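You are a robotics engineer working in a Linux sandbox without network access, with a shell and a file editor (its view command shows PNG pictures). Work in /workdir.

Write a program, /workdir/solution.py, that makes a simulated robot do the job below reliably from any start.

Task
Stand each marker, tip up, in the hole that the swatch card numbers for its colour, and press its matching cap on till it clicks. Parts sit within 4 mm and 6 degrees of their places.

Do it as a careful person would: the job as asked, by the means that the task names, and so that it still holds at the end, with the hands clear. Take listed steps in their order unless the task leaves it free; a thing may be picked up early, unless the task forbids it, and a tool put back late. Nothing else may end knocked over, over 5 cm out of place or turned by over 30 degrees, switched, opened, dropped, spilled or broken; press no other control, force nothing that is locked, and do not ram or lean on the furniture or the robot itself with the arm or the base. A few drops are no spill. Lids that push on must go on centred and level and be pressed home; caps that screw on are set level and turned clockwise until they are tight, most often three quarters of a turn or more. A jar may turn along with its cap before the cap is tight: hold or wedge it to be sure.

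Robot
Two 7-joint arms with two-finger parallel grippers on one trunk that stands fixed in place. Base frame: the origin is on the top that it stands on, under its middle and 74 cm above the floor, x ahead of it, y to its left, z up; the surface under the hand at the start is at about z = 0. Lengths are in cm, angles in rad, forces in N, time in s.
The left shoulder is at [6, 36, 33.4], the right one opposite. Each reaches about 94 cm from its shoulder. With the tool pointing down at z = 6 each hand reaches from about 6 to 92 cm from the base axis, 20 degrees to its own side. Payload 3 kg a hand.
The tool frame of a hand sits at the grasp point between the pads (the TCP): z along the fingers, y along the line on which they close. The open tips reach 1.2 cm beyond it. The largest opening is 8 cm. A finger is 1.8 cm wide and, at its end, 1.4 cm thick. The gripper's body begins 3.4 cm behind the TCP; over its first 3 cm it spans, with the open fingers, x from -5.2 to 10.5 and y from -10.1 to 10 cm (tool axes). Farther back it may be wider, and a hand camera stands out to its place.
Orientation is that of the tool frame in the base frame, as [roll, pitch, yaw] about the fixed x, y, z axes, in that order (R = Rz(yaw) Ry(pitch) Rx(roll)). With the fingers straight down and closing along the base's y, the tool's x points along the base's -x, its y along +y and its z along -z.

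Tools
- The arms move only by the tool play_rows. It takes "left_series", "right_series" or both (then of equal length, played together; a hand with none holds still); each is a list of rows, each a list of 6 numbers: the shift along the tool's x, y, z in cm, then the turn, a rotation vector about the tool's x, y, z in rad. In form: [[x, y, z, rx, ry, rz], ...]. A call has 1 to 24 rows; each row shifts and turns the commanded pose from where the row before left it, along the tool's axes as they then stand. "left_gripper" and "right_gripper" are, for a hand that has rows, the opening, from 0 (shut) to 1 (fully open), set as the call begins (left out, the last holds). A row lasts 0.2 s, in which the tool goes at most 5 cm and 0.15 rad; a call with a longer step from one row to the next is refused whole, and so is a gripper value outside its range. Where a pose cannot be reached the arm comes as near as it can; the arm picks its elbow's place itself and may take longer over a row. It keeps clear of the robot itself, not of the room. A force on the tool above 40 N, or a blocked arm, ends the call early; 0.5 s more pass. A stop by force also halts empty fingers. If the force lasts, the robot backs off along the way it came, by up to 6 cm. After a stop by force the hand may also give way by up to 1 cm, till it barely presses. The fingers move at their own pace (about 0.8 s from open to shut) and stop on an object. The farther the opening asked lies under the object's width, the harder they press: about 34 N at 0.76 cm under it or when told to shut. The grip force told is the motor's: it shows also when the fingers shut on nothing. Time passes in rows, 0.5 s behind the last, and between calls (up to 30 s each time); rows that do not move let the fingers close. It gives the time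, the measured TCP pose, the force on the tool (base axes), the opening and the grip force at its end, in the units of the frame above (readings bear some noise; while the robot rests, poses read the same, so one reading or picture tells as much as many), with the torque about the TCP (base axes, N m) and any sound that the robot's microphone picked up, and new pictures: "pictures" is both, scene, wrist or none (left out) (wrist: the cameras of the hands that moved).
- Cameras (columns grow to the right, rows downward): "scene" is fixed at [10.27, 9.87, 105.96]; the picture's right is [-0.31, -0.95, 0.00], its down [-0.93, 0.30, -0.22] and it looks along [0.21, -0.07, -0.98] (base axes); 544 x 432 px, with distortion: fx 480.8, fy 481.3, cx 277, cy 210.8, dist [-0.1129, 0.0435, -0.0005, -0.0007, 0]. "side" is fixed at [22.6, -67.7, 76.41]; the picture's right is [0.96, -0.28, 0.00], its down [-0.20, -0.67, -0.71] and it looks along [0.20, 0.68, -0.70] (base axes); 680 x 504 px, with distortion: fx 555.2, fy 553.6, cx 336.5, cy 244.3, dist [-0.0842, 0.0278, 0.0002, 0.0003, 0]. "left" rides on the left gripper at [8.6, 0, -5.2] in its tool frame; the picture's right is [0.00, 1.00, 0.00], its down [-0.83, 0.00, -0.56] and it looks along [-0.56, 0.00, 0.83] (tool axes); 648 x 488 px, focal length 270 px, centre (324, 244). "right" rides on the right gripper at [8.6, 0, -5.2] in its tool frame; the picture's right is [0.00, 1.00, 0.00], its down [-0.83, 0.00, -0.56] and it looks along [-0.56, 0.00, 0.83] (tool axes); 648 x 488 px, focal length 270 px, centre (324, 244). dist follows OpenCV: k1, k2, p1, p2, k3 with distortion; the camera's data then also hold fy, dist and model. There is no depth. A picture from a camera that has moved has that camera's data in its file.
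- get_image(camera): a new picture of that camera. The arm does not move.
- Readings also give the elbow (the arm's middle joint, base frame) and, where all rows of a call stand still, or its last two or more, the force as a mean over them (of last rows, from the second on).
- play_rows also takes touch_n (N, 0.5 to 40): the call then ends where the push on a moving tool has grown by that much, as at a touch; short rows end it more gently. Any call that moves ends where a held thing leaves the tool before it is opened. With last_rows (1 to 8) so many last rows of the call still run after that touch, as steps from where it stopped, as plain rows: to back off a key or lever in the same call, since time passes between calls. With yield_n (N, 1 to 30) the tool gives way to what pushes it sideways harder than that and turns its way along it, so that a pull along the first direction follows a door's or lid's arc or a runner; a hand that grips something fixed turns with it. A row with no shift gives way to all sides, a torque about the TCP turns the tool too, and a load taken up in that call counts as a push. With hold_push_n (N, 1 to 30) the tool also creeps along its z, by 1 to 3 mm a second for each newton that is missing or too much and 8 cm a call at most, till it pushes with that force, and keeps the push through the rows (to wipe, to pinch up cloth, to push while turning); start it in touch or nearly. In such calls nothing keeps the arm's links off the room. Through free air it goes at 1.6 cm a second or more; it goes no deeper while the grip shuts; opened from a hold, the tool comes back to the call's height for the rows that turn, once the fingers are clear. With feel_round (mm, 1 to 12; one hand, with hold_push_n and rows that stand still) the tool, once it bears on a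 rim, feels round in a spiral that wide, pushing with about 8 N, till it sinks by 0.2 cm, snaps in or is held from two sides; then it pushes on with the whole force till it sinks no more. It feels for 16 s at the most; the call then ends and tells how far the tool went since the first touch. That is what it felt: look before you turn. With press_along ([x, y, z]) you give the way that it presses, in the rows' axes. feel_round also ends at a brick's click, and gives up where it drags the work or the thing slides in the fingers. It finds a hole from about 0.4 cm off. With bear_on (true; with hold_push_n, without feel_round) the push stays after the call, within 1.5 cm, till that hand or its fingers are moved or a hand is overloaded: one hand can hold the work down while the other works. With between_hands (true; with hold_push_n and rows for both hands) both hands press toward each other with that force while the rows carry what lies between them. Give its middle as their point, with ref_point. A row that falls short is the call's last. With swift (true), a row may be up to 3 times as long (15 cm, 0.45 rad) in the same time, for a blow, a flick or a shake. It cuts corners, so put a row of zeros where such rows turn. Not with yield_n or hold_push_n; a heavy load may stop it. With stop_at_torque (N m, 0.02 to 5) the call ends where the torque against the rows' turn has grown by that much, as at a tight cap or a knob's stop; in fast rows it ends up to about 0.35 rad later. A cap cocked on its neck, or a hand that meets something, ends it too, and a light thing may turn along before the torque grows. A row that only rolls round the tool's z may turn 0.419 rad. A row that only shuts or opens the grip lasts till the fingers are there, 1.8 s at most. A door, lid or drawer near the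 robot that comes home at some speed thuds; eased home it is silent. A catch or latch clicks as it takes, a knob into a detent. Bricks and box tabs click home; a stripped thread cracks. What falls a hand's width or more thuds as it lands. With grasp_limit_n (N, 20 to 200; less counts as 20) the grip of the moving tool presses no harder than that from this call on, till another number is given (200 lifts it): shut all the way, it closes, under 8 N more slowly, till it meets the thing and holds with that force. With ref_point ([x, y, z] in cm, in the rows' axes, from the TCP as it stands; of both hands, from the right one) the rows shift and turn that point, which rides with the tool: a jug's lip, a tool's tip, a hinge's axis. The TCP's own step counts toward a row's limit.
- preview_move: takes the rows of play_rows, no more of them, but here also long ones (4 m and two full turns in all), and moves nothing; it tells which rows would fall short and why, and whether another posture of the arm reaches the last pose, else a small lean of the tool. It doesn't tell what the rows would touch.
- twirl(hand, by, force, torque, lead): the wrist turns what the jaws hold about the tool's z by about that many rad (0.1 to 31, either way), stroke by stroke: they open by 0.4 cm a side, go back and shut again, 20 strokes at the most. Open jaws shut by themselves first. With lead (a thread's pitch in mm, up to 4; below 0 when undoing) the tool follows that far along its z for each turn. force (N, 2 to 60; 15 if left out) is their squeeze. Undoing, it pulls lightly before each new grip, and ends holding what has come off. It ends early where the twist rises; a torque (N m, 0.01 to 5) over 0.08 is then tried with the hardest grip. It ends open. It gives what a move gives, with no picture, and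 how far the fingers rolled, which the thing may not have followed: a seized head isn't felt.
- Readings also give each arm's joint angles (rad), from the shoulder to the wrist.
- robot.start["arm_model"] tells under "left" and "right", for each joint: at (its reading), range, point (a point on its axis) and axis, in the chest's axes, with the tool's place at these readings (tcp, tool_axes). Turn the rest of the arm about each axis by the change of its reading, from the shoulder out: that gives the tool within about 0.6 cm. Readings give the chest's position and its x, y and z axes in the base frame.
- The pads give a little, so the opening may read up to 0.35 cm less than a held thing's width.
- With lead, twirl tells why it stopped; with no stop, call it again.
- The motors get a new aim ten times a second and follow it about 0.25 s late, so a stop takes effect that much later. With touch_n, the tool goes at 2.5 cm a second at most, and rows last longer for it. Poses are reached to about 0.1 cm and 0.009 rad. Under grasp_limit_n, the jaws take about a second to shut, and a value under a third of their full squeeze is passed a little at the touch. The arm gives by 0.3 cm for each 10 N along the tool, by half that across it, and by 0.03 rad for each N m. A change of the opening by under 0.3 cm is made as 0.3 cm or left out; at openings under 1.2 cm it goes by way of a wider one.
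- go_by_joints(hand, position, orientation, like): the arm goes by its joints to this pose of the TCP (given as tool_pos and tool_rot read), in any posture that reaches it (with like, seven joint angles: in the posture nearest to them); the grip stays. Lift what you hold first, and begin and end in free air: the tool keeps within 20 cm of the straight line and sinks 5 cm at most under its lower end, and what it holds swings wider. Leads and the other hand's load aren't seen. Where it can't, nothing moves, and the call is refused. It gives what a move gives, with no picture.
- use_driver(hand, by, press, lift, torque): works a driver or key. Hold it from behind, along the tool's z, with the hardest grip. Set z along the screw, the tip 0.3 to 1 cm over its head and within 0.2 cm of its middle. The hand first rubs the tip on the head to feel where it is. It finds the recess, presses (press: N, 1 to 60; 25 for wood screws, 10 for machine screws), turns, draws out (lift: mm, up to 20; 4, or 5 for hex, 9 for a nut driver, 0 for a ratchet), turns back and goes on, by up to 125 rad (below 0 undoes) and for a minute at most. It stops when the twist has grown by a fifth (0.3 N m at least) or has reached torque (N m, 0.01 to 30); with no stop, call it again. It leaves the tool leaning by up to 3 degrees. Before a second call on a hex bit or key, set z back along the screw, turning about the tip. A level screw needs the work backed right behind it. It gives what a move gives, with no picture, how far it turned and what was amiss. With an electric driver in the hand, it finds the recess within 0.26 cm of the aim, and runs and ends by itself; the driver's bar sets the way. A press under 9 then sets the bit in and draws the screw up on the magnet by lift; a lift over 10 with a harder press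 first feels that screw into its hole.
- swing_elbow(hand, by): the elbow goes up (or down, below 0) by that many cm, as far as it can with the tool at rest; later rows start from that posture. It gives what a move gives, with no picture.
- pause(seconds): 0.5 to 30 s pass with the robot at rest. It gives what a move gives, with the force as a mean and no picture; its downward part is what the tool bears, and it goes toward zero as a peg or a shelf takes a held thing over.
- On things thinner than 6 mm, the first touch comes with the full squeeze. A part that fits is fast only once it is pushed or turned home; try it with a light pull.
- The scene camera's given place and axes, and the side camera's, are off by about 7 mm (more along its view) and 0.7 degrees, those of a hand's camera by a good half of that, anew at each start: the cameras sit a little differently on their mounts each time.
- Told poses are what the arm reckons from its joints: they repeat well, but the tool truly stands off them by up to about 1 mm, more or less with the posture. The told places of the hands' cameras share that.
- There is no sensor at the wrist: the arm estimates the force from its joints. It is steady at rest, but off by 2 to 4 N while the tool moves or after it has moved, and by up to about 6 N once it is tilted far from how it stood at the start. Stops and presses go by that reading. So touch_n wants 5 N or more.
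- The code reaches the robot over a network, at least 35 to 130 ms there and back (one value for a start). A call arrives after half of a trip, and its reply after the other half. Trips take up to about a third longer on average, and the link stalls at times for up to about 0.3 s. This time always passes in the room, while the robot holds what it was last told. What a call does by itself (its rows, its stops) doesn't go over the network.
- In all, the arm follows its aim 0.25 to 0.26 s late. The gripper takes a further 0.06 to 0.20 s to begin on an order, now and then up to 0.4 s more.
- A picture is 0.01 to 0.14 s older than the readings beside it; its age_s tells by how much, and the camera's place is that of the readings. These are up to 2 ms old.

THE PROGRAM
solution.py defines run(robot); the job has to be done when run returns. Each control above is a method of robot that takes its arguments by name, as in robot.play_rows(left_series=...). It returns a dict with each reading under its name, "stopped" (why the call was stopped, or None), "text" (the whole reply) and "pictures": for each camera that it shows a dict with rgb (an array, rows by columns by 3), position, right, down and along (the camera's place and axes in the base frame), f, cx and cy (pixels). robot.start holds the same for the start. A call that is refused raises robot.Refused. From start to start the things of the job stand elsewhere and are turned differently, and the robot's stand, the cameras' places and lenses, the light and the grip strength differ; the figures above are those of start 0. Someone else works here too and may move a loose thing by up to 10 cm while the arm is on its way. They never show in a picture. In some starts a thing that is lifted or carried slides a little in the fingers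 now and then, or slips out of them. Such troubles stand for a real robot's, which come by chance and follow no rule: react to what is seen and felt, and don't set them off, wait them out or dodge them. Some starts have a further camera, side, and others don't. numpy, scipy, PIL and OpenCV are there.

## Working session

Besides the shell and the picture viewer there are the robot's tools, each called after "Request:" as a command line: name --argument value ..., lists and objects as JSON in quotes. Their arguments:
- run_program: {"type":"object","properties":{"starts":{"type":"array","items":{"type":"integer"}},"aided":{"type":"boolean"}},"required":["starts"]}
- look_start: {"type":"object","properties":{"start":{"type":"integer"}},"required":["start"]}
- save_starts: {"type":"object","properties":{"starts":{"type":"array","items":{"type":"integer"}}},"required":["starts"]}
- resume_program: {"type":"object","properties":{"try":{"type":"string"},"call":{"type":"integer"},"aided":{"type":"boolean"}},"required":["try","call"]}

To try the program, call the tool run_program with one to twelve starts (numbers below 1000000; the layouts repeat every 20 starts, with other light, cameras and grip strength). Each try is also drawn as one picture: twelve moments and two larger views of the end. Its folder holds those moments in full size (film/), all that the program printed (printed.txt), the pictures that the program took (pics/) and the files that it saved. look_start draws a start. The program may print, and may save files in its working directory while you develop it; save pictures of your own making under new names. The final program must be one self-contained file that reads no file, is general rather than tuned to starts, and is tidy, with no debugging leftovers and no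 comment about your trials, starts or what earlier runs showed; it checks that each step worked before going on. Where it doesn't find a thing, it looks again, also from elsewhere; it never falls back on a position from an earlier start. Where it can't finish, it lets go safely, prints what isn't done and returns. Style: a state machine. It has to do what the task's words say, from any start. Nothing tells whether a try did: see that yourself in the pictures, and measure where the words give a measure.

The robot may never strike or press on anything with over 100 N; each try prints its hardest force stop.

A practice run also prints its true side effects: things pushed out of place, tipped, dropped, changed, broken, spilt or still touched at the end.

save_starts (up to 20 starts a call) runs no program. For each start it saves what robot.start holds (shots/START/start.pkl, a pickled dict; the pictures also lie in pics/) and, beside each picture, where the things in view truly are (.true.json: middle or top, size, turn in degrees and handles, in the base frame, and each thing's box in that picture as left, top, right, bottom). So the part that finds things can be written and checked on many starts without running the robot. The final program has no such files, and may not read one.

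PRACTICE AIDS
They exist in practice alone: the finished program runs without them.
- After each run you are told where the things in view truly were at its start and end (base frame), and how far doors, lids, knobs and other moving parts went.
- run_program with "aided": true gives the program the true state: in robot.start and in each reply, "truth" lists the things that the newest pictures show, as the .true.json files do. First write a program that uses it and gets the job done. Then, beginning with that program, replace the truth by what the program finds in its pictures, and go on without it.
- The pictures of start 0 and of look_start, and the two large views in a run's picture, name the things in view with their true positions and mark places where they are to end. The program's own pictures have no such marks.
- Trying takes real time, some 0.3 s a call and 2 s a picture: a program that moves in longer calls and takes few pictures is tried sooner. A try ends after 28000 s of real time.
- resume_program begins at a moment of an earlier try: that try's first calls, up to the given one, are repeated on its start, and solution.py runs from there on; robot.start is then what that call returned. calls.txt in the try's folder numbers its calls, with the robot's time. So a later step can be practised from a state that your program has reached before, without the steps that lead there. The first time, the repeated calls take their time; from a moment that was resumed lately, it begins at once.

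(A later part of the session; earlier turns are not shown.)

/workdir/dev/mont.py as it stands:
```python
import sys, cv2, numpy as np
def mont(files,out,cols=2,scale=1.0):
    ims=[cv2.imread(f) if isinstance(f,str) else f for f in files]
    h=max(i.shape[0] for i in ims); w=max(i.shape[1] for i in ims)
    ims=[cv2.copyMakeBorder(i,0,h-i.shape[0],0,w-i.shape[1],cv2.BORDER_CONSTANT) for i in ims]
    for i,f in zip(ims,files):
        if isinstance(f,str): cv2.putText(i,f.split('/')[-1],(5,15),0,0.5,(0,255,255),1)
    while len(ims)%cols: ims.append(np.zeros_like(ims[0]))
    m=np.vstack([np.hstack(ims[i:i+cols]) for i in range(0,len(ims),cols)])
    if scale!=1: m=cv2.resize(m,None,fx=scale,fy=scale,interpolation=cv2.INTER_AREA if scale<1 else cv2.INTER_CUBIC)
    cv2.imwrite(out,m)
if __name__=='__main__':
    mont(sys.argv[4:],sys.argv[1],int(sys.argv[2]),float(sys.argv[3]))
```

Request:
run_program --starts '[132,133,152,153,121,122,123,126,129,131,137,138]' --aided false

```text
start 132: the program ran to its end; ended at 1126 s after 628 calls; force stops 0; side effects: none; picture: runs/021_start132/film.png
truly, at the start (base frame, cm): broad marker middle [31.6, 24.5, 2.5], turned 90.0 degrees; broad marker middle [31.7, -11.0, 2.5], turned 90.0 degrees; broad marker middle [31.7, -20.0, 2.5], turned 90.0 degrees; broad marker middle [31.6, 33.5, 2.5], turned 90.0 degrees; broad marker middle [31.7, -15.5, 2.5], turned 90.0 degrees; broad marker middle [31.6, 20.0, 2.5], turned 90.0 degrees; broad marker middle [31.7, -24.5, 2.5], turned 90.0 degrees; broad marker middle [31.6, 29.0, 2.5], turned 90.0 degrees; marker cap middle [49.5, -5.5, 1.8], turned -3.0 degrees; marker cap middle [50.2, 20.7, 1.8], turned 51.0 degrees; marker cap middle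 [37.4, -7.7, 1.8], turned -66.0 degrees; marker cap middle [51.0, -15.3, 1.8], turned -101.0 degrees; marker cap middle [44.8, 16.7, 1.8], turned -47.0 degrees; marker cap middle [42.8, 1.8, 1.8], turned -70.0 degrees; marker cap middle [44.3, -9.9, 1.8], turned -101.0 degrees; marker cap middle [48.7, -11.3, 1.8], turned -13.0 degrees
truly, at the end (base frame, cm): broad marker middle [34.7, 11.7, 8.9], turned -76.0 degrees; broad marker middle [34.7, 6.8, 8.9], turned -56.0 degrees; broad marker middle [34.7, 2.1, 8.9], turned -90.0 degrees; broad marker middle [34.7, -2.7, 8.9], turned -90.0 degrees; broad marker middle [29.6, 11.8, 8.9], turned -90.0 degrees; broad marker middle [29.6, 6.8, 8.9], turned -100.0 degrees; broad marker middle [29.7, 2.1, 8.9], turned -90.0 degrees; broad marker middle [29.6, -2.7, 8.9], turned -134.0 degrees; marker cap middle [34.7, 11.7, 14.8], turned 14.0 degrees; marker cap middle [34.7, 6.8, 14.8], turned 15.0 degrees; marker cap middle [34.7, 2.1, 14.8], turned 17.0 degrees; marker cap middle [34.7, -2.7, 14.8], turned 14.0 degrees; marker cap middle [29.6, 11.8, 14.8], turned 14.0 degrees; marker cap middle [29.6, 6.9, 14.8], turned 16.0 degrees; marker cap middle [29.7, 2.1, 14.8], turned 13.0 degrees; marker cap middle [29.6, -2.7, 14.8], turned -135.0 degrees

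start 133: the program ran to its end; ended at 1060 s after 601 calls; force stops 0; side effects: none; picture: runs/021_start133/film.png
truly, at the start (base frame, cm): broad marker middle [26.6, 14.5, 2.5], turned 90.0 degrees; broad marker middle [26.6, -21.0, 2.5], turned 90.0 degrees; broad marker middle [26.6, -30.0, 2.5], turned 90.0 degrees; broad marker middle [26.6, 23.5, 2.5], turned 90.0 degrees; broad marker middle [26.6, -25.5, 2.5], turned 90.0 degrees; broad marker middle [26.6, 10.0, 2.5], turned 90.0 degrees; broad marker middle [26.6, -34.5, 2.5], turned 90.0 degrees; broad marker middle [26.6, 19.0, 2.5], turned 90.0 degrees; marker cap middle [40.2, -36.1, 1.8], turned -77.0 degrees; marker cap middle [40.4, 10.1, 1.8], turned -3.0 degrees; marker cap middle [43.4, 15.5, 1.8], turned -178.0 degrees; marker cap middle [46.3, -6.0, 1.8], turned 169.0 degrees; marker cap middle [30.5, 27.9, 1.8], turned -5.0 degrees; marker cap middle [37.2, -12.4, 1.8], turned -107.0 degrees; marker cap middle [41.8, 2.3, 1.8], turned 170.0 degrees; marker cap middle [44.2, -10.4, 1.8], turned -75.0 degrees
truly, at the end (base frame, cm): broad marker middle [29.6, 1.7, 8.9], turned -90.0 degrees; broad marker middle [29.8, -3.1, 8.9], turned -90.0 degrees; broad marker middle [29.8, -7.9, 8.9], turned -90.0 degrees; broad marker middle [29.7, -12.7, 8.9], turned -90.0 degrees; broad marker middle [24.7, 1.8, 8.9], turned -90.0 degrees; broad marker middle [24.7, -3.2, 8.9], turned -90.0 degrees; broad marker middle [24.7, -7.8, 8.9], turned -90.0 degrees; broad marker middle [24.6, -12.7, 8.9], turned -89.0 degrees; marker cap middle [29.6, 1.7, 14.8], turned 14.0 degrees; marker cap middle [29.8, -3.1, 14.8], turned -8.0 degrees; marker cap middle [29.8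, -7.9, 14.8], turned 15.0 degrees; marker cap middle [29.7, -12.7, 14.8], turned 15.0 degrees; marker cap middle [24.7, 1.8, 14.8], turned 14.0 degrees; marker cap middle [24.7, -3.2, 14.8], turned 15.0 degrees; marker cap middle [24.7, -7.8, 14.8], turned 15.0 degrees; marker cap middle [24.6, -12.7, 14.8], turned 15.0 degrees

start 152: the program ran to its end; ended at 1416 s after 768 calls; force stops 1, the hardest at 40 N; side effects: none; picture: runs/021_start152/film.png
truly, at the start (base frame, cm): broad marker middle [31.6, 24.5, 2.5], turned 90.0 degrees; broad marker middle [31.7, -11.0, 2.5], turned 90.0 degrees; broad marker middle [31.7, -20.0, 2.5], turned 90.0 degrees; broad marker middle [31.6, 33.5, 2.5], turned 90.0 degrees; broad marker middle [31.7, -15.5, 2.5], turned 90.0 degrees; broad marker middle [31.6, 20.0, 2.5], turned 90.0 degrees; broad marker middle [31.7, -24.5, 2.5], turned 90.0 degrees; broad marker middle [31.6, 29.0, 2.5], turned 90.0 degrees; marker cap middle [49.5, -5.5, 1.8], turned -3.0 degrees; marker cap middle [50.2, 20.7, 1.8], turned 51.0 degrees; marker cap middle [37.4, -7.7, 1.8], turned -66.0 degrees; marker cap middle [51.0, -15.3, 1.8], turned -101.0 degrees; marker cap middle [44.8, 16.7, 1.8], turned -47.0 degrees; marker cap middle [42.8, 1.8, 1.8], turned -70.0 degrees; marker cap middle [44.3, -9.9, 1.8], turned -101.0 degrees; marker cap middle [48.7, -11.3, 1.8], turned -13.0 degrees
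truly, at the end (base frame, cm): broad marker middle [34.6, 11.7, 8.9], turned -90.0 degrees; broad marker middle [34.7, 7.0, 8.9], turned -65.0 degrees; broad marker middle [34.7, 2.1, 8.9], turned -90.0 degrees; broad marker middle [34.6, -2.7, 8.9], turned -90.0 degrees; broad marker middle [29.7, 11.8, 8.9], turned -90.0 degrees; broad marker middle [29.7, 6.9, 8.9], turned -90.0 degrees; broad marker middle [29.7, 2.2, 8.9], turned -54.0 degrees; broad marker middle [29.7, -2.7, 8.9], turned -90.0 degrees; marker cap middle [34.6, 11.7, 14.8], turned 15.0 degrees; marker cap middle [34.7, 7.0, 14.8], turned 15.0 degrees; marker cap middle [34.7, 2.1, 14.8], turned 128.0 degrees; marker cap middle [34.6, -2.7, 14.8], turned 15.0 degrees; marker cap middle [29.7, 11.8, 14.8], turned 15.0 degrees; marker cap middle [29.7, 6.9, 14.8], turned 16.0 degrees; marker cap middle [29.7, 2.2, 14.8], turned -15.0 degrees; marker cap middle [29.7, -2.7, 14.8], turned 15.0 degrees

start 153: the program ran to its end; ended at 1186 s after 665 calls; force stops 0; side effects: none; picture: runs/021_start153/film.png
truly, at the start (base frame, cm): broad marker middle [26.6, 14.5, 2.5], turned 90.0 degrees; broad marker middle [26.6, -21.0, 2.5], turned 90.0 degrees; broad marker middle [26.6, -30.0, 2.5], turned 90.0 degrees; broad marker middle [26.6, 23.5, 2.5], turned 90.0 degrees; broad marker middle [26.6, -25.5, 2.5], turned 90.0 degrees; broad marker middle [26.6, 10.0, 2.5], turned 90.0 degrees; broad marker middle [26.6, -34.5, 2.5], turned 90.0 degrees; broad marker middle [26.6, 19.0, 2.5], turned 90.0 degrees; marker cap middle [40.2, -36.1, 1.8], turned -77.0 degrees; marker cap middle [40.4, 10.1, 1.8], turned -3.0 degrees; marker cap middle [43.4, 15.5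, 1.8], turned -178.0 degrees; marker cap middle [46.3, -6.0, 1.8], turned 169.0 degrees; marker cap middle [30.5, 27.9, 1.8], turned -5.0 degrees; marker cap middle [37.2, -12.4, 1.8], turned -107.0 degrees; marker cap middle [41.8, 2.3, 1.8], turned 170.0 degrees; marker cap middle [44.2, -10.4, 1.8], turned -75.0 degrees
truly, at the end (base frame, cm): broad marker middle [29.7, 1.7, 8.9], turned -90.0 degrees; broad marker middle [29.6, -3.0, 8.9], turned -90.0 degrees; broad marker middle [29.7, -7.9, 8.9], turned -90.0 degrees; broad marker middle [29.7, -12.7, 8.9], turned -90.0 degrees; broad marker middle [24.7, 1.7, 8.9], turned -90.0 degrees; broad marker middle [24.7, -3.1, 8.9], turned -99.0 degrees; broad marker middle [24.7, -7.9, 8.9], turned -90.0 degrees; broad marker middle [24.8, -12.7, 8.9], turned -89.0 degrees; marker cap middle [29.7, 1.7, 14.8], turned -105.0 degrees; marker cap middle [29.6, -3.0, 14.8], turned -9.0 degrees; marker cap middle [29.7, -7.9, 14.8], turned 15.0 degrees; marker cap middle [29.7, -12.7, 14.8], turned 14.0 degrees; marker cap middle [24.7, 1.7, 14.8], turned 15.0 degrees; marker cap middle [24.7, -3.1, 14.8], turned 105.0 degrees; marker cap middle [24.7, -7.9, 14.8], turned 15.0 degrees; marker cap middle [24.8, -12.7, 14.8], turned 15.0 degrees

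start 121: the program ran to its end; ended at 1202 s after 692 calls; force stops 0; side effects: none; picture: runs/021_start121/film.png
truly, at the start (base frame, cm): broad marker middle [26.6, 19.5, 2.5], turned 90.0 degrees; broad marker middle [26.6, -16.0, 2.5], turned 90.0 degrees; broad marker middle [26.6, -25.0, 2.5], turned 90.0 degrees; broad marker middle [26.6, 28.5, 2.5], turned 90.0 degrees; broad marker middle [26.6, -20.5, 2.5], turned 90.0 degrees; broad marker middle [26.6, 15.0, 2.5], turned 90.0 degrees; broad marker middle [26.6, -29.5, 2.5], turned 90.0 degrees; broad marker middle [26.6, 24.0, 2.5], turned 90.0 degrees; marker cap middle [40.5, -15.1, 1.8], turned -142.0 degrees; marker cap middle [52.8, 30.4, 0.7], turned 173.0 degrees; marker cap middle [38.4, -11.7, 1.8], turned 82.0 degrees; marker cap middle [45.5, -11.1, 1.8], turned -27.0 degrees; marker cap middle [43.6, 32.6, 1.8], turned 123.0 degrees; marker cap middle [43.0, 14.0, 1.8], turned -68.0 degrees; marker cap middle [47.0, 0.5, 1.8], turned -3.0 degrees; marker cap middle [42.0, -11.2, 1.8], turned 2.0 degrees
truly, at the end (base frame, cm): broad marker middle [29.8, 6.6, 8.9], turned -90.0 degrees; broad marker middle [29.6, 1.8, 8.9], turned -78.0 degrees; broad marker middle [29.7, -2.9, 8.9], turned -90.0 degrees; broad marker middle [29.8, -7.7, 8.9], turned -91.0 degrees; broad marker middle [24.6, 6.8, 8.9], turned -90.0 degrees; broad marker middle [24.6, 1.9, 8.9], turned -90.0 degrees; broad marker middle [24.6, -2.8, 8.9], turned -90.0 degrees; broad marker middle [24.7, -7.7, 8.9], turned -90.0 degrees; marker cap middle [29.8, 6.6, 14.8], turned -15.0 degrees; marker cap middle [29.7, 1.8, 14.8], turned 2.0 degrees; marker cap middle [29.7, -2.9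, 14.8], turned -14.0 degrees; marker cap middle [29.8, -7.7, 14.8], turned -4.0 degrees; marker cap middle [24.6, 6.8, 14.8], turned 14.0 degrees; marker cap middle [24.6, 1.9, 14.8], turned 27.0 degrees; marker cap middle [24.6, -2.8, 14.8], turned 14.0 degrees; marker cap middle [24.7, -7.7, 14.8], turned 135.0 degrees

start 122: the program ran to its end; ended at 1080 s after 612 calls; force stops 0; side effects: none; picture: runs/021_start122/film.png
truly, at the start (base frame, cm): broad marker middle [26.6, 19.5, 2.5], turned 90.0 degrees; broad marker middle [26.7, -16.0, 2.5], turned 90.0 degrees; broad marker middle [26.7, -25.0, 2.5], turned 90.0 degrees; broad marker middle [26.6, 28.5, 2.5], turned 90.0 degrees; broad marker middle [26.7, -20.5, 2.5], turned 90.0 degrees; broad marker middle [26.6, 15.0, 2.5], turned 90.0 degrees; broad marker middle [26.7, -29.5, 2.5], turned 90.0 degrees; broad marker middle [26.6, 24.0, 2.5], turned 90.0 degrees; marker cap middle [41.4, -14.5, 1.8], turned -137.0 degrees; marker cap middle [34.5, 10.9, 1.8], turned 178.0 degrees; marker cap middle [45.5, 19.9, 1.8], turned -47.0 degrees; marker cap middle [40.8, -5.1, 1.8], turned 166.0 degrees; marker cap middle [36.6, 32.0, 1.8], turned -123.0 degrees; marker cap middle [45.9, 29.7, 1.8], turned 87.0 degrees; marker cap middle [41.5, -23.5, 1.8], turned -126.0 degrees; marker cap middle [41.2, 5.3, 1.8], turned -71.0 degrees
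truly, at the end (base frame, cm): broad marker middle [29.6, 6.6, 8.9], turned -102.0 degrees; broad marker middle [29.7, 2.0, 8.9], turned -90.0 degrees; broad marker middle [29.7, -2.9, 8.9], turned -83.0 degrees; broad marker middle [29.7, -7.8, 8.9], turned -103.0 degrees; broad marker middle [24.6, 6.7, 8.9], turned -90.0 degrees; broad marker middle [24.7, 1.9, 8.9], turned -91.0 degrees; broad marker middle [24.6, -2.9, 8.9], turned -90.0 degrees; broad marker middle [24.7, -7.6, 8.9], turned -90.0 degrees; marker cap middle [29.6, 6.7, 14.8], turned 15.0 degrees; marker cap middle [29.7, 2.0, 14.8], turned 13.0 degrees; marker cap middle [29.7, -2.9, 14.8], turned 15.0 degrees; marker cap middle [29.7, -7.8, 14.8], turned 16.0 degrees; marker cap middle [24.6, 6.7, 14.8], turned 15.0 degrees; marker cap middle [24.7, 1.9, 14.8], turned 15.0 degrees; marker cap middle [24.6, -2.9, 14.8], turned 15.0 degrees; marker cap middle [24.7, -7.6, 14.8], turned 46.0 degrees

start 123: the program ran to its end; ended at 1092 s after 608 calls; force stops 0; side effects: none; picture: runs/021_start123/film.png
truly, at the start (base frame, cm): broad marker middle [31.6, 24.5, 2.5], turned 90.0 degrees; broad marker middle [31.6, -11.0, 2.5], turned 90.0 degrees; broad marker middle [31.6, -20.0, 2.5], turned 90.0 degrees; broad marker middle [31.6, 33.5, 2.5], turned 90.0 degrees; broad marker middle [31.6, -15.5, 2.5], turned 90.0 degrees; broad marker middle [31.6, 20.0, 2.5], turned 90.0 degrees; broad marker middle [31.6, -24.5, 2.5], turned 90.0 degrees; broad marker middle [31.6, 29.0, 2.5], turned 90.0 degrees; marker cap middle [46.4, 2.2, 1.8], turned 30.0 degrees; marker cap middle [41.8, 31.2, 1.8], turned 11.0 degrees; marker cap middle [49.5, 37.9,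 1.8], turned 156.0 degrees; marker cap middle [51.4, -20.2, 1.8], turned 160.0 degrees; marker cap middle [39.2, 5.9, 1.8], turned 25.0 degrees; marker cap middle [35.5, 41.8, 0.7], turned -105.0 degrees; marker cap middle [46.9, 5.2, 1.8], turned -89.0 degrees; marker cap middle [47.4, -16.1, 1.8], turned -37.0 degrees
truly, at the end (base frame, cm): broad marker middle [34.6, 11.6, 8.9], turned -90.0 degrees; broad marker middle [34.6, 7.0, 8.9], turned -91.0 degrees; broad marker middle [34.8, 2.1, 8.9], turned -90.0 degrees; broad marker middle [34.8, -2.7, 8.9], turned -90.0 degrees; broad marker middle [29.7, 11.7, 8.9], turned -90.0 degrees; broad marker middle [29.8, 6.9, 8.9], turned -91.0 degrees; broad marker middle [29.8, 2.1, 8.9], turned -90.0 degrees; broad marker middle [29.8, -2.7, 8.9], turned -90.0 degrees; marker cap middle [34.6, 11.6, 14.8], turned 19.0 degrees; marker cap middle [34.6, 7.0, 14.8], turned 22.0 degrees; marker cap middle [34.8, 2.1, 14.8], turned 17.0 degrees; marker cap middle [34.8, -2.7, 14.8], turned 15.0 degrees; marker cap middle [29.7, 11.7, 14.8], turned 31.0 degrees; marker cap middle [29.8, 6.9, 14.8], turned -97.0 degrees; marker cap middle [29.8, 2.1, 14.8], turned 15.0 degrees; marker cap middle [29.8, -2.7, 14.8], turned 15.0 degrees

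start 126: the program ran to its end; ended at 1078 s after 593 calls; force stops 0; side effects: none; picture: runs/021_start126/film.png
truly, at the start (base frame, cm): broad marker middle [26.6, 19.5, 2.5], turned 90.0 degrees; broad marker middle [26.7, -16.0, 2.5], turned 90.0 degrees; broad marker middle [26.7, -25.0, 2.5], turned 90.0 degrees; broad marker middle [26.6, 28.5, 2.5], turned 90.0 degrees; broad marker middle [26.7, -20.5, 2.5], turned 90.0 degrees; broad marker middle [26.6, 15.0, 2.5], turned 90.0 degrees; broad marker middle [26.7, -29.5, 2.5], turned 90.0 degrees; broad marker middle [26.6, 24.0, 2.5], turned 90.0 degrees; marker cap middle [44.9, -31.2, 1.8], turned 39.0 degrees; marker cap middle [45.7, 32.8, 1.8], turned 74.0 degrees; marker cap middle [37.7, -2.1, 1.8], turned 99.0 degrees; marker cap middle [39.6, -23.8, 1.8], turned 66.0 degrees; marker cap middle [35.9, 31.3, 1.8], turned 140.0 degrees; marker cap middle [44.7, 29.5, 1.8], turned 6.0 degrees; marker cap middle [41.7, 1.8, 1.8], turned 142.0 degrees; marker cap middle [44.7, -10.0, 1.8], turned -167.0 degrees
truly, at the end (base frame, cm): broad marker middle [29.7, 6.7, 8.9], turned -90.0 degrees; broad marker middle [29.6, 2.0, 8.9], turned -91.0 degrees; broad marker middle [29.7, -2.9, 8.9], turned -90.0 degrees; broad marker middle [29.6, -7.7, 8.9], turned -90.0 degrees; broad marker middle [24.8, 6.7, 8.9], turned -90.0 degrees; broad marker middle [24.6, 2.0, 8.9], turned -77.0 degrees; broad marker middle [24.7, -2.8, 8.9], turned -57.0 degrees; broad marker middle [24.7, -7.6, 8.9], turned -90.0 degrees; marker cap middle [29.7, 6.7, 14.8], turned 15.0 degrees; marker cap middle [29.6, 2.0, 14.8], turned 16.0 degrees; marker cap middle [29.7, -2.9, 14.8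], turned 21.0 degrees; marker cap middle [29.6, -7.7, 14.8], turned -75.0 degrees; marker cap middle [24.8, 6.7, 14.8], turned 14.0 degrees; marker cap middle [24.6, 2.0, 14.8], turned 15.0 degrees; marker cap middle [24.7, -2.8, 14.8], turned 15.0 degrees; marker cap middle [24.7, -7.6, 14.8], turned 15.0 degrees

start 129: the program ran to its end; ended at 1061 s after 605 calls; force stops 0; side effects: none; picture: runs/021_start129/film.png
truly, at the start (base frame, cm): broad marker middle [26.6, 19.5, 2.5], turned 90.0 degrees; broad marker middle [26.6, -16.0, 2.5], turned 90.0 degrees; broad marker middle [26.6, -25.0, 2.5], turned 90.0 degrees; broad marker middle [26.6, 28.5, 2.5], turned 90.0 degrees; broad marker middle [26.6, -20.5, 2.5], turned 90.0 degrees; broad marker middle [26.6, 15.0, 2.5], turned 90.0 degrees; broad marker middle [26.6, -29.5, 2.5], turned 90.0 degrees; broad marker middle [26.6, 24.0, 2.5], turned 90.0 degrees; marker cap middle [46.8, 6.2, 1.8], turned 27.0 degrees; marker cap middle [46.4, 15.8, 1.8], turned 177.0 degrees; marker cap middle [42.5, 22.6, 1.8], turned 77.0 degrees; marker cap middle [44.9, -29.6, 1.8], turned 71.0 degrees; marker cap middle [43.3, 18.2, 1.8], turned -136.0 degrees; marker cap middle [48.0, 30.7, 1.6], turned -3.0 degrees; marker cap middle [41.3, -4.8, 1.8], turned -86.0 degrees; marker cap middle [45.9, -0.3, 1.8], turned -124.0 degrees
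truly, at the end (base frame, cm): broad marker middle [29.7, 6.7, 8.9], turned -90.0 degrees; broad marker middle [29.8, 1.9, 8.9], turned -90.0 degrees; broad marker middle [29.6, -2.9, 8.9], turned -91.0 degrees; broad marker middle [29.7, -7.7, 8.9], turned -90.0 degrees; broad marker middle [24.6, 6.7, 8.9], turned -90.0 degrees; broad marker middle [24.6, 1.9, 8.9], turned -90.0 degrees; broad marker middle [24.7, -3.0, 8.9], turned -90.0 degrees; broad marker middle [24.7, -7.7, 8.9], turned -90.0 degrees; marker cap middle [29.7, 6.7, 14.8], turned 13.0 degrees; marker cap middle [29.8, 1.9, 14.8], turned 15.0 degrees; marker cap middle [29.6, -2.9, 14.8], turned 15.0 degrees; marker cap middle [29.7, -7.7, 14.8], turned 15.0 degrees; marker cap middle [24.6, 6.7, 14.8], turned 15.0 degrees; marker cap middle [24.6, 1.9, 14.8], turned 18.0 degrees; marker cap middle [24.7, -3.0, 14.8], turned 15.0 degrees; marker cap middle [24.7, -7.7, 14.8], turned 15.0 degrees

start 131: the program ran to its end; ended at 1051 s after 591 calls; force stops 0; side effects: none; picture: runs/021_start131/film.png
truly, at the start (base frame, cm): broad marker middle [31.6, 19.5, 2.5], turned 90.0 degrees; broad marker middle [31.7, -16.0, 2.5], turned 90.0 degrees; broad marker middle [31.7, -25.0, 2.5], turned 90.0 degrees; broad marker middle [31.6, 28.5, 2.5], turned 90.0 degrees; broad marker middle [31.7, -20.5, 2.5], turned 90.0 degrees; broad marker middle [31.6, 15.0, 2.5], turned 90.0 degrees; broad marker middle [31.7, -29.5, 2.5], turned 90.0 degrees; broad marker middle [31.6, 24.0, 2.5], turned 90.0 degrees; marker cap middle [50.3, -10.8, 1.8], turned -22.0 degrees; marker cap middle [49.8, 19.4, 1.8], turned 96.0 degrees; marker cap middle [47.3, 21.9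, 1.8], turned -89.0 degrees; marker cap middle [49.1, -29.9, 1.8], turned 131.0 degrees; marker cap middle [49.4, 26.6, 1.8], turned -138.0 degrees; marker cap middle [41.3, 32.1, 1.8], turned 158.0 degrees; marker cap middle [51.6, -6.8, 1.8], turned -83.0 degrees; marker cap middle [47.2, 0.6, 1.8], turned -75.0 degrees
truly, at the end (base frame, cm): broad marker middle [34.7, 6.7, 8.9], turned -90.0 degrees; broad marker middle [34.7, 1.9, 8.9], turned -90.0 degrees; broad marker middle [34.6, -2.9, 8.9], turned -91.0 degrees; broad marker middle [34.7, -7.7, 8.9], turned -90.0 degrees; broad marker middle [29.8, 6.8, 8.9], turned -90.0 degrees; broad marker middle [29.6, 1.9, 8.9], turned -91.0 degrees; broad marker middle [29.7, -2.9, 8.9], turned -90.0 degrees; broad marker middle [29.8, -7.7, 8.9], turned -90.0 degrees; marker cap middle [34.7, 6.7, 14.8], turned 3.0 degrees; marker cap middle [34.7, 1.9, 14.8], turned 15.0 degrees; marker cap middle [34.6, -2.9, 14.8], turned 19.0 degrees; marker cap middle [34.7, -7.7, 14.8], turned 15.0 degrees; marker cap middle [29.8, 6.8, 14.8], turned 15.0 degrees; marker cap middle [29.6, 1.9, 14.8], turned 15.0 degrees; marker cap middle [29.7, -2.9, 14.8], turned 15.0 degrees; marker cap middle [29.8, -7.7, 14.8], turned 10.0 degrees

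start 137: the program ran to its end; ended at 1053 s after 619 calls; force stops 0; side effects: none; picture: runs/021_start137/film.png
truly, at the start (base frame, cm): broad marker middle [31.6, 14.5, 2.5], turned 90.0 degrees; broad marker middle [31.6, -21.0, 2.5], turned 90.0 degrees; broad marker middle [31.6, -30.0, 2.5], turned 90.0 degrees; broad marker middle [31.6, 23.5, 2.5], turned 90.0 degrees; broad marker middle [31.6, -25.5, 2.5], turned 90.0 degrees; broad marker middle [31.6, 10.0, 2.5], turned 90.0 degrees; broad marker middle [31.6, -34.5, 2.5], turned 90.0 degrees; broad marker middle [31.6, 19.0, 2.5], turned 90.0 degrees; marker cap middle [50.3, -25.4, 1.8], turned 20.0 degrees; marker cap middle [45.7, 15.1, 1.8], turned -15.0 degrees; marker cap middle [48.6, 20.6, 1.8], turned 107.0 degrees; marker cap middle [49.2, -30.6, 1.8], turned -52.0 degrees; marker cap middle [33.8, 30.6, 1.3], turned 14.0 degrees; marker cap middle [51.8, 25.5, 1.8], turned -112.0 degrees; marker cap middle [51.4, -7.4, 1.8], turned 26.0 degrees; marker cap middle [47.4, 1.7, 1.8], turned 42.0 degrees
truly, at the end (base frame, cm): broad marker middle [34.7, 1.7, 8.9], turned -91.0 degrees; broad marker middle [34.6, -3.2, 8.9], turned -55.0 degrees; broad marker middle [34.7, -7.9, 8.9], turned -90.0 degrees; broad marker middle [34.7, -12.7, 8.9], turned -90.0 degrees; broad marker middle [29.8, 1.6, 8.9], turned -90.0 degrees; broad marker middle [29.7, -3.1, 8.9], turned -90.0 degrees; broad marker middle [29.6, -7.9, 8.9], turned -90.0 degrees; broad marker middle [29.6, -12.6, 8.9], turned -90.0 degrees; marker cap middle [34.7, 1.7, 14.8], turned 45.0 degrees; marker cap middle [34.6, -3.2, 14.8], turned 16.0 degrees; marker cap middle [34.7, -7.9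, 14.8], turned 15.0 degrees; marker cap middle [34.7, -12.7, 14.8], turned -155.0 degrees; marker cap middle [29.8, 1.6, 14.8], turned -114.0 degrees; marker cap middle [29.7, -3.1, 14.8], turned 15.0 degrees; marker cap middle [29.6, -7.9, 14.8], turned 56.0 degrees; marker cap middle [29.6, -12.6, 14.8], turned 15.0 degrees

start 138: the program ran to its end; ended at 1006 s after 583 calls; force stops 0; side effects: none; picture: runs/021_start138/film.png
truly, at the start (base frame, cm): broad marker middle [26.6, 19.5, 2.5], turned 90.0 degrees; broad marker middle [26.6, -16.0, 2.5], turned 90.0 degrees; broad marker middle [26.6, -25.0, 2.5], turned 90.0 degrees; broad marker middle [26.6, 28.5, 2.5], turned 90.0 degrees; broad marker middle [26.6, -20.5, 2.5], turned 90.0 degrees; broad marker middle [26.6, 15.0, 2.5], turned 90.0 degrees; broad marker middle [26.6, -29.5, 2.5], turned 90.0 degrees; broad marker middle [26.6, 24.0, 2.5], turned 90.0 degrees; marker cap middle [44.5, -7.0, 1.8], turned 170.0 degrees; marker cap middle [34.8, 2.0, 1.8], turned 36.0 degrees; marker cap middle [29.7, 31.9, 1.8], turned -162.0 degrees; marker cap middle [42.6, -2.4, 1.8], turned -166.0 degrees; marker cap middle [44.9, 27.5, 1.8], turned 167.0 degrees; marker cap middle [35.5, 34.3, 1.5], turned 120.0 degrees; marker cap middle [46.1, -20.8, 1.8], turned 103.0 degrees; marker cap middle [43.4, 5.1, 1.8], turned 164.0 degrees
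truly, at the end (base frame, cm): broad marker middle [29.6, 6.7, 8.9], turned -90.0 degrees; broad marker middle [29.7, 2.0, 8.9], turned -90.0 degrees; broad marker middle [29.7, -2.9, 8.9], turned -90.0 degrees; broad marker middle [29.6, -7.7, 8.9], turned -90.0 degrees; broad marker middle [24.7, 6.7, 8.9], turned -90.0 degrees; broad marker middle [24.7, 1.8, 8.9], turned -51.0 degrees; broad marker middle [24.7, -2.9, 8.9], turned -90.0 degrees; broad marker middle [24.7, -7.6, 8.9], turned -90.0 degrees; marker cap middle [29.6, 6.7, 14.8], turned 15.0 degrees; marker cap middle [29.7, 2.0, 14.8], turned -15.0 degrees; marker cap middle [29.7, -2.9, 14.8], turned 15.0 degrees; marker cap middle [29.6, -7.7, 14.8], turned 15.0 degrees; marker cap middle [24.7, 6.7, 14.8], turned 15.0 degrees; marker cap middle [24.7, 1.8, 14.8], turned -4.0 degrees; marker cap middle [24.7, -2.9, 14.8], turned 15.0 degrees; marker cap middle [24.7, -7.6, 14.8], turned 14.0 degrees
```

```bash
cd /workdir && cmp solution.py runs/021_start138/solution.py && echo "same file as run 021" && cp solution.py dev/solution_run021.py && rm -rf dev/src_v21 && cp -r src dev/src_v21; cat runs/021_*/printed.txt | wc -c; python3 dev/seq.py $(ls runs | grep ^021_); grep -v -E "s (play_rows|get_image|go_by_joints|swing_elbow|preview_move)$" runs/021_start152/calls.txt | head
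```

```text
same file as run 021
0
start121  S092lsss A131l(43,-11) A156r(41,-16) A176l(30,15). A203r(30,-20)lll23ll8 A259l(28,24). A286r(28,-30). A314l(39,9) S319ls A326l(39,12). A355l(43,32). A383r(47,1) A407l(39,1). A432l(43,14) A448l(39,-0). A477r(30,-16). A503l(30,20). A527r(28,-25). A552l(28,28). A579r(39,-7). A604r(39,-12). A628r(45,-11) A644r(35,20) S658ls A671r(34,21). A694l(53,31) A718r(36,-22). B744l
start122  S097lsss A134l(30,15). A161r(30,-21). A190l(28,24). A217r(28,-30). A245l(42,6) S256ls A261l(36,5). A290r(42,-24). A319l(38,31). A345l(46,30) A359l(43,30)lll10 A390r(30,-16). A417l(30,20). A442r(28,-25). A467l(28,29). A493r(41,-5) A509r(35,21). A535r(41,-15) A549r(39,-8). A579l(35,12) A597l(45,29). A622l(45,19) A637l(45,29). B663l
start123  S086lsssss A134r(40,6) A156l(35,20). A182r(35,-15). A208l(33,29). A234r(33,-24). A259r(44,-3) A261r(44,-4). A291l(48,5) A306l(44,9). A333r(48,-15) A346r(44,-6). A373l(35,42) A390l(44,15). A419r(35,-11). A442l(35,24). A466r(33,-20). A491l(33,34). A516l(42,32). A542l(49,37). A569r(46,2) S572rs A577r(47,0) A591r(44,-6). A615r(51,-20) A633r(41,-9). B660l
start126  S095ls A106l(30,15). A134r(30,-20). A164l(28,24). A192r(28,-29). A220l(45,30). A250l(42,2) A269l(39,6). A300r(45,-10) A317r(39,-8). A344l(36,31) A361l(39,10). A393r(30,-16). A419l(30,20). A443r(28,-25). A468l(28,28). A494r(44,-31). A517r(39,-2) A534r(34,-24). A558r(40,-23) A570r(41,-33) S573rs A578r(41,-32). A604l(46,33) A618l(43,30). B643l
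start129  S091lsss A120r(46,7) A144l(30,15). A171r(30,-21). A200l(28,24). A227r(28,-30). A253r(42,-5). A277r(45,0) A292r(35,-21). A321r(43,18) A345l(40,10). A370l(47,31) A372l(48,30) A389l(43,30). A418r(30,-16). A444l(30,20). A468r(28,-25). A493l(28,28). A517l(39,4). A542r(44,-29). A568l(43,23) A582l(35,22). A607l(47,16) A627r(39,-11). B654l
start131  S084lsssss A124l(52,-7) A140l(35,15). A167r(35,-21). A194l(33,24). A222r(33,-29). A250l(47,1). A278r(42,-13). A306l(41,31). A330l(49,27) A344l(44,7). A372r(35,-16). A399l(35,19). A424r(33,-25). A449l(33,29). A475r(50,-11) A495l(44,9). A524r(51,20) A547l(44,7). A572l(48,22). A597r(49,-30) A613r(48,-29). B640l
start132  S088lsss A120l(49,-10) S133ls A142l(45,-9) A158l(35,20). A185r(35,-16). A211l(33,29). A238r(33,-25). A263r(44,2). A287r(44,-5). A315l(45,17). A342l(48,9) S363rs A376l(50,8) A391l(41,30) A395l(41,30). A422l(35,25). A447r(33,-20). A472l(33,34). A500l(29,-11) S516rs A521r(35,-11). A545r(49,22). A569r(50,-5) A585r(44,-7). A611r(51,-15) A628r(40,-20). A654r(39,-7). B680l
start133  S087lsss A120l(30,10). A148r(30,-26). A177l(28,19). A204r(28,-34). A230r(38,-13). A257r(44,-10) A271r(39,-8). A300l(42,2) A317l(39,3). A340l(30,27) A356l(45,24). A386r(30,-21). A411l(30,15). A435r(28,-30). A460l(28,24). A485r(42,-36). A511l(46,-6) A533r(39,-16). A560l(43,16) A582r(43,-28). A610l(41,10) A625l(39,5). B650l
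start137  S087lsss A125l(51,-8) A143l(35,10). A171r(35,-26). A198l(33,19). A225r(33,-34). A251r(45,-16). A279l(53,25). A301l(47,2) A317l(44,-0). A342l(34,31) A357l(45,2). A386r(35,-21). A412l(35,14). A437r(33,-30). A463l(33,24). A486l(48,20). A508l(46,16) A524l(40,13). A552r(50,-24) A565r(45,-16). A588r(49,-30) A604r(48,-33) S619rs A630l(39,-5) A645l(44,-4). B667l
start138  S098lsss A136l(30,15). A164r(30,-21). A192l(28,24). A219r(28,-29). A249l(43,4). A271l(46,-21)lll10 A298l(45,27). A325l(35,34) A340l(39,10). A371r(30,-16). A397l(30,20). A422r(28,-25). A447l(28,29). A470l(42,-2) A482l(35,-20). A506l(36,1) A523l(43,28). A550r(44,-7) A571l(39,9). A598l(29,32) A610l(35,32). B633l
start152  S084lsss A107r(43,-10) A129l(49,-11) A145l(35,20). A172r(35,-15). A199l(33,29). A225r(33,-24). A253l(44,7). A283r(44,2). A309l(46,17). A336l(48,33). A364l(35,25). A389r(33,-20). A413l(33,34). A437l(28,-11) S453rs A462r(28,-11) S476rs A495l(32,-10) A510l(40,28) S513lsssssssssssssssssss A605l(32,-10) A620l(40,27). A647r(49,22). A671r(49,-5) A685r(44,-7). A711r(51,-15) A728r(40,-20). A753r(40,-6) S758rs A766r(39,-13) S775rs A782r(42,-6) A798r(44,-2) A800r(45,-2). B825l
start153  S089lsss A122l(30,10)lll8 A153r(30,-25). A182l(28,19). A210r(28,-34). A236r(38,-13) S239rs A245r(43,-19). A274r(44,-10) A290r(39,-7). A321l(42,2) A338l(39,3). A361l(30,27) A377l(45,24). A405r(30,-21). A430l(30,14). A455r(28,-30). A481l(28,24). A507r(41,-36) S519rss A532l(46,-6) A555r(39,-4). A581r(36,-16) A598r(39,-14) A600r(39,-14). A627l(41,10) A642l(39,5). A669l(43,15) A690r(43,-28). B717l
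```

View /workdir/runs/021_start152/film.png

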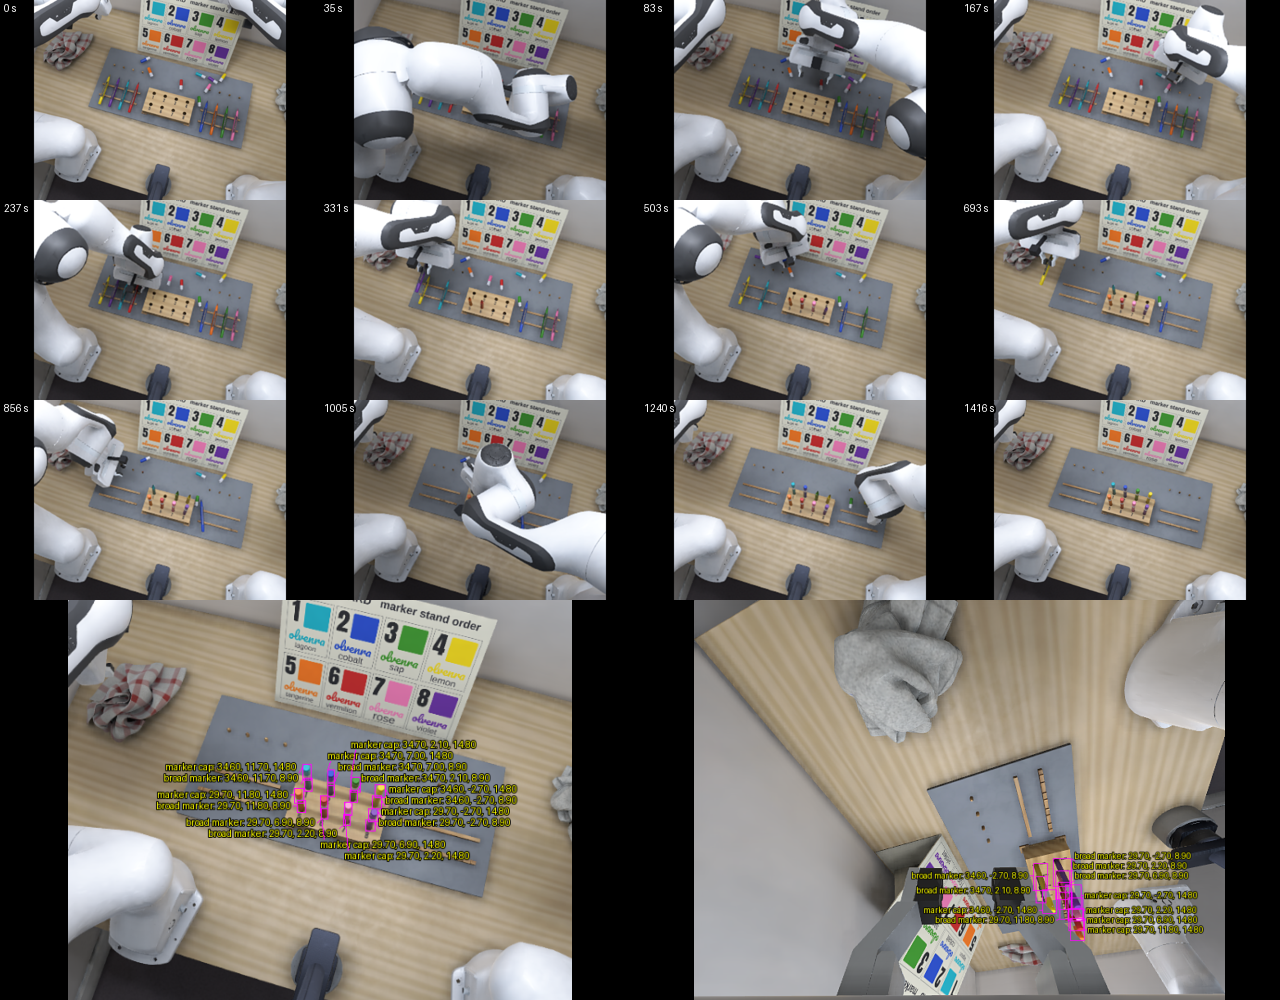

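```bash
cd /workdir && P=runs/021_start152/pics; ls $P | grep png | awk -F_ '$1>=437 && $1<=520' | tr '\n' ' '; python3 dev/mont.py dev/m1.png 3 0.66 $P/437_left.png $P/453_right.png $P/462_right.png $P/476_right.png $P/495_left.png $P/510_left.png; python3 - <<'E'
L=[l.split() for l in open('/workdir/runs/021_start152/calls.txt')]
im=[l for l in L if l[-1]=='get_image']
import glob,os
fs=sorted([os.path.basename(f) for f in glob.glob('/workdir/runs/021_start152/pics/*.png') if not os.path.basename(f).startswith('000')],key=lambda f:int(f.split('_')[0]))
d={int(c[0]):f for c,f in zip(im,fs)}
a=[k for k,f in d.items() if f.startswith('437')][0]; b=[k for k,f in d.items() if f.startswith('513')][0]
print(); print('; '.join('%s %s %s'%(l[0],l[1],d.get(int(l[0]),l[-1][:4])) for l in L if a<=int(l[0])<=b))
E
```

```text
437_left.png 453_right.png 455_right.png 462_right.png 476_right.png 481_right.png 495_left.png 510_left.png 513_left.png 515_left.png 518_left.png 
391 720.9 437_left.png; 392 721.9 play; 393 724.9 play; 394 726.1 play; 395 727.3 play; 396 728.5 play; 397 730.8 play; 398 735.0 play; 399 736.8 go_b; 400 737.8 play; 401 740.5 play; 402 742.4 go_b; 403 744.2 play; 404 745.4 go_b; 405 747.2 play; 406 747.3 453_right.png; 407 750.2 play; 408 750.3 455_right.png; 409 756.7 play; 410 762.3 play; 411 767.7 play; 412 769.2 go_b; 413 771.9 play; 414 772.0 462_right.png; 415 773.1 play; 416 776.1 play; 417 777.5 play; 418 778.9 play; 419 781.7 play; 420 782.7 play; 421 785.9 play; 422 787.1 play; 423 788.7 play; 424 793.6 play; 425 799.0 play; 426 800.6 play; 427 802.0 play; 428 802.1 476_right.png; 429 803.4 play; 430 805.4 play; 431 806.5 go_b; 432 807.5 play; 433 807.6 481_right.png; 434 811.5 play; 435 812.7 go_b; 436 813.9 play; 437 815.2 go_b; 438 816.8 play; 439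 818.2 go_b; 440 819.2 play; 441 821.6 play; 442 823.4 go_b; 443 825.6 play; 444 826.9 go_b; 445 829.1 play; 446 829.1 495_left.png; 447 830.2 play; 448 833.2 play; 449 834.4 play; 450 835.8 play; 451 838.0 play; 452 840.8 play; 453 842.6 play; 454 845.6 play; 455 846.8 play; 456 848.5 play; 457 849.5 play; 458 855.0 play; 459 856.2 play; 460 856.3 510_left.png; 461 857.8 play; 462 862.5 play; 463 862.5 513_left.png
```

View /workdir/dev/m1.png

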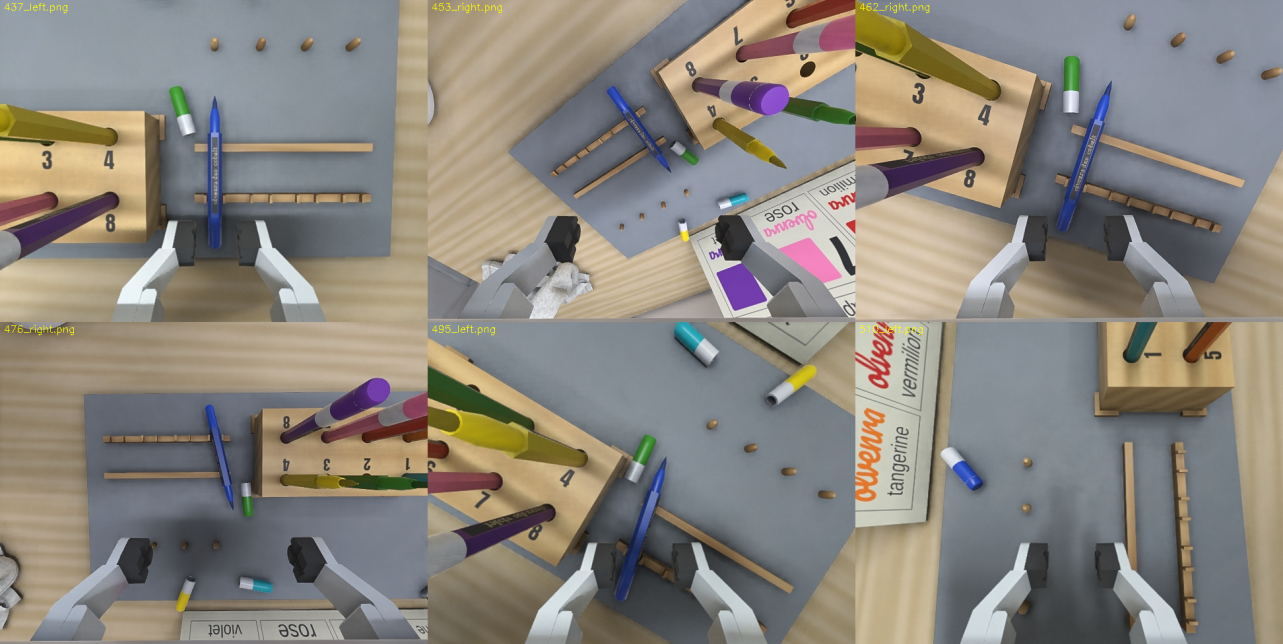

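```bash
cd /workdir && sed -n '/^class Arm/,$p' src/b_arm.py | grep -n -A14 -E "def (set_fingers|note|take|play|call|feel|move)\b" | head -120; cat > solution.py <<'E'
def run(robot):
    print(robot.start["text"][:1500])
E
```

```text
145:    def play(self, poses, **options):
146-        """Play one row for each pose. True if they all ran."""
147-        if self.next_opening is not None:
148-            options[self.name + "_gripper"] = float(min(self.next_opening / FULL_OPENING, 1))
149-            self.next_opening = None
150-        for first in range(0, len(poses), ROWS_PER_CALL):
151-            rows = []
152-            for self.pose in poses[first:first + ROWS_PER_CALL]:
153-                rot = self.pose.rot
154-                shift = self.aim_rot.T @ (self.pose.pos - self.aim_pos)
155-                rows.append([*shift.tolist(), *turn_between(self.aim_rot, rot).tolist()])
156-                self.aim_pos, self.aim_rot = self.pose.pos, rot
157-            self.read(self.robot.play_rows(**{self.name + "_series": rows}, **options))
158-            lag, twist = self.pos - self.aim_pos, turn_between(self.aim_rot, self.rot)
159-            if self.stopped or np.linalg.norm(lag) > 1.5 or np.linalg.norm(twist) > 0.08:
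--
168:    def move(self, *corners, step=4.0, turn=0.125, **options):
169-        """Go through these poses in straight lines, resting for a row at each corner."""
170-        poses, at = [], self.pose
171-        for corner in corners:
172-            poses += at.line_to(corner, step, turn) + [corner]
173-            at = corner
174-        return self.play(poses, **options)
175-
176:    def feel(self, pose, force=6.0, step=0.5):
177-        """Go slowly to pose. True if something was touched on the way."""
178-        return not self.play(self.pose.line_to(pose, step, 0.05), touch_n=force)
179-
180:    def set_fingers(self, opening):
181-        self.next_opening = opening
182-        self.play([self.pose] * 3)
183-
184-    def picture(self):
185-        return self.robot.get_image(camera=self.name)["pictures"][self.name]
186-
```

Request:
resume_program --try "021_start152" --call 449

```text
start 152: the program ran to its end; ended at 834 s after 0 calls; force stops 1, the hardest at 40 N; side effects: none; picture: runs/022_start152/film.png
truly, at the start (base frame, cm): broad marker middle [31.6, 24.5, 2.5], turned 90.0 degrees; broad marker middle [31.7, -11.0, 2.5], turned 90.0 degrees; broad marker middle [31.7, -20.0, 2.5], turned 90.0 degrees; broad marker middle [31.6, 33.5, 2.5], turned 90.0 degrees; broad marker middle [31.7, -15.5, 2.5], turned 90.0 degrees; broad marker middle [31.6, 20.0, 2.5], turned 90.0 degrees; broad marker middle [31.7, -24.5, 2.5], turned 90.0 degrees; broad marker middle [31.6, 29.0, 2.5], turned 90.0 degrees; marker cap middle [49.5, -5.5, 1.8], turned -3.0 degrees; marker cap middle [50.2, 20.7, 1.8], turned 51.0 degrees; marker cap middle [37.4, -7.7, 1.8], turned -66.0 degrees; marker cap middle [51.0, -15.3,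 1.8], turned -101.0 degrees; marker cap middle [44.8, 16.7, 1.8], turned -47.0 degrees; marker cap middle [42.8, 1.8, 1.8], turned -70.0 degrees; marker cap middle [44.3, -9.9, 1.8], turned -101.0 degrees; marker cap middle [48.7, -11.3, 1.8], turned -13.0 degrees
truly, at the end (base frame, cm): broad marker middle [34.6, 11.7, 8.9], turned -90.0 degrees; broad marker middle [31.7, -10.1, 2.6], turned 107.0 degrees; broad marker middle [34.8, 2.1, 8.9], turned -90.0 degrees; broad marker middle [34.6, -2.7, 8.9], turned -90.0 degrees; broad marker middle [29.7, 11.8, 8.9], turned -90.0 degrees; broad marker middle [29.7, 6.9, 8.9], turned -90.0 degrees; broad marker middle [29.7, 2.2, 8.9], turned -54.0 degrees; broad marker middle [29.7, -2.7, 8.9], turned -90.0 degrees; marker cap middle [49.7, -5.5, 1.8], turned -11.0 degrees; marker cap middle [50.3, 20.8, 1.8], turned 43.0 degrees; marker cap middle [37.5, -6.7, 1.8], turned 95.0 degrees; marker cap middle [50.9, -15.5, 1.8], turned -112.0 degrees; marker cap middle [29.7, 11.8, 14.8], turned 15.0 degrees; marker cap middle [29.7, 6.9, 14.8], turned 16.0 degrees; marker cap middle [29.7, 2.2, 14.8], turned -16.0 degrees; marker cap middle [29.7, -2.7, 14.8], turned 15.0 degrees
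t: 834.4
left_tool_pos: [31.89, -10.13, 4.0]
left_tool_rot: [3.14, -0.562, 0.534]
left_contact_force: [1.2, 2.2, 0.1]
left_moment: [-0.1, -0.08, -0.05]
left_width: 1.33
left_gripper_force: 0.7
left_joint angles: [0.934, 0.567, 0.246, 2.126, -1.019, 0.845, -0.614]
left_elbow: [18.51, 15.69, 55.8]
right_tool_pos: [40.0, -42.43, 36.07]
right_tool_rot: [-3.14, -0.001, -1.92]
right_contact_force: [-0.6, -1.0, -1.7]
right_moment: [0.15, 0.03, -0.02]
right_width: 7.96
right_gripper_force: 0.1
right_joint angles: [-0.197, -0.663, 0.01, 2.615, 0.005, 1.187, -1.414]
right_elbow: [-6.7, -33.4, 63.38]
left joints allow a turn about the tool's z of: [3.142, -2.793]
chest position: [-0.0, 0.03, 33.4]
chest axes: [[1.0, 0.0, 0.0001], [0.0, 1.0, -0.0001], [-0.0001, 0.0001, 1.0]]
stops so far: 1, the hardest at 40 N
stopped in row 2 (left hand): the force on the tool passed its limit at 40 N (the readings are from after the stop); the commanded pose is now the measured one
```

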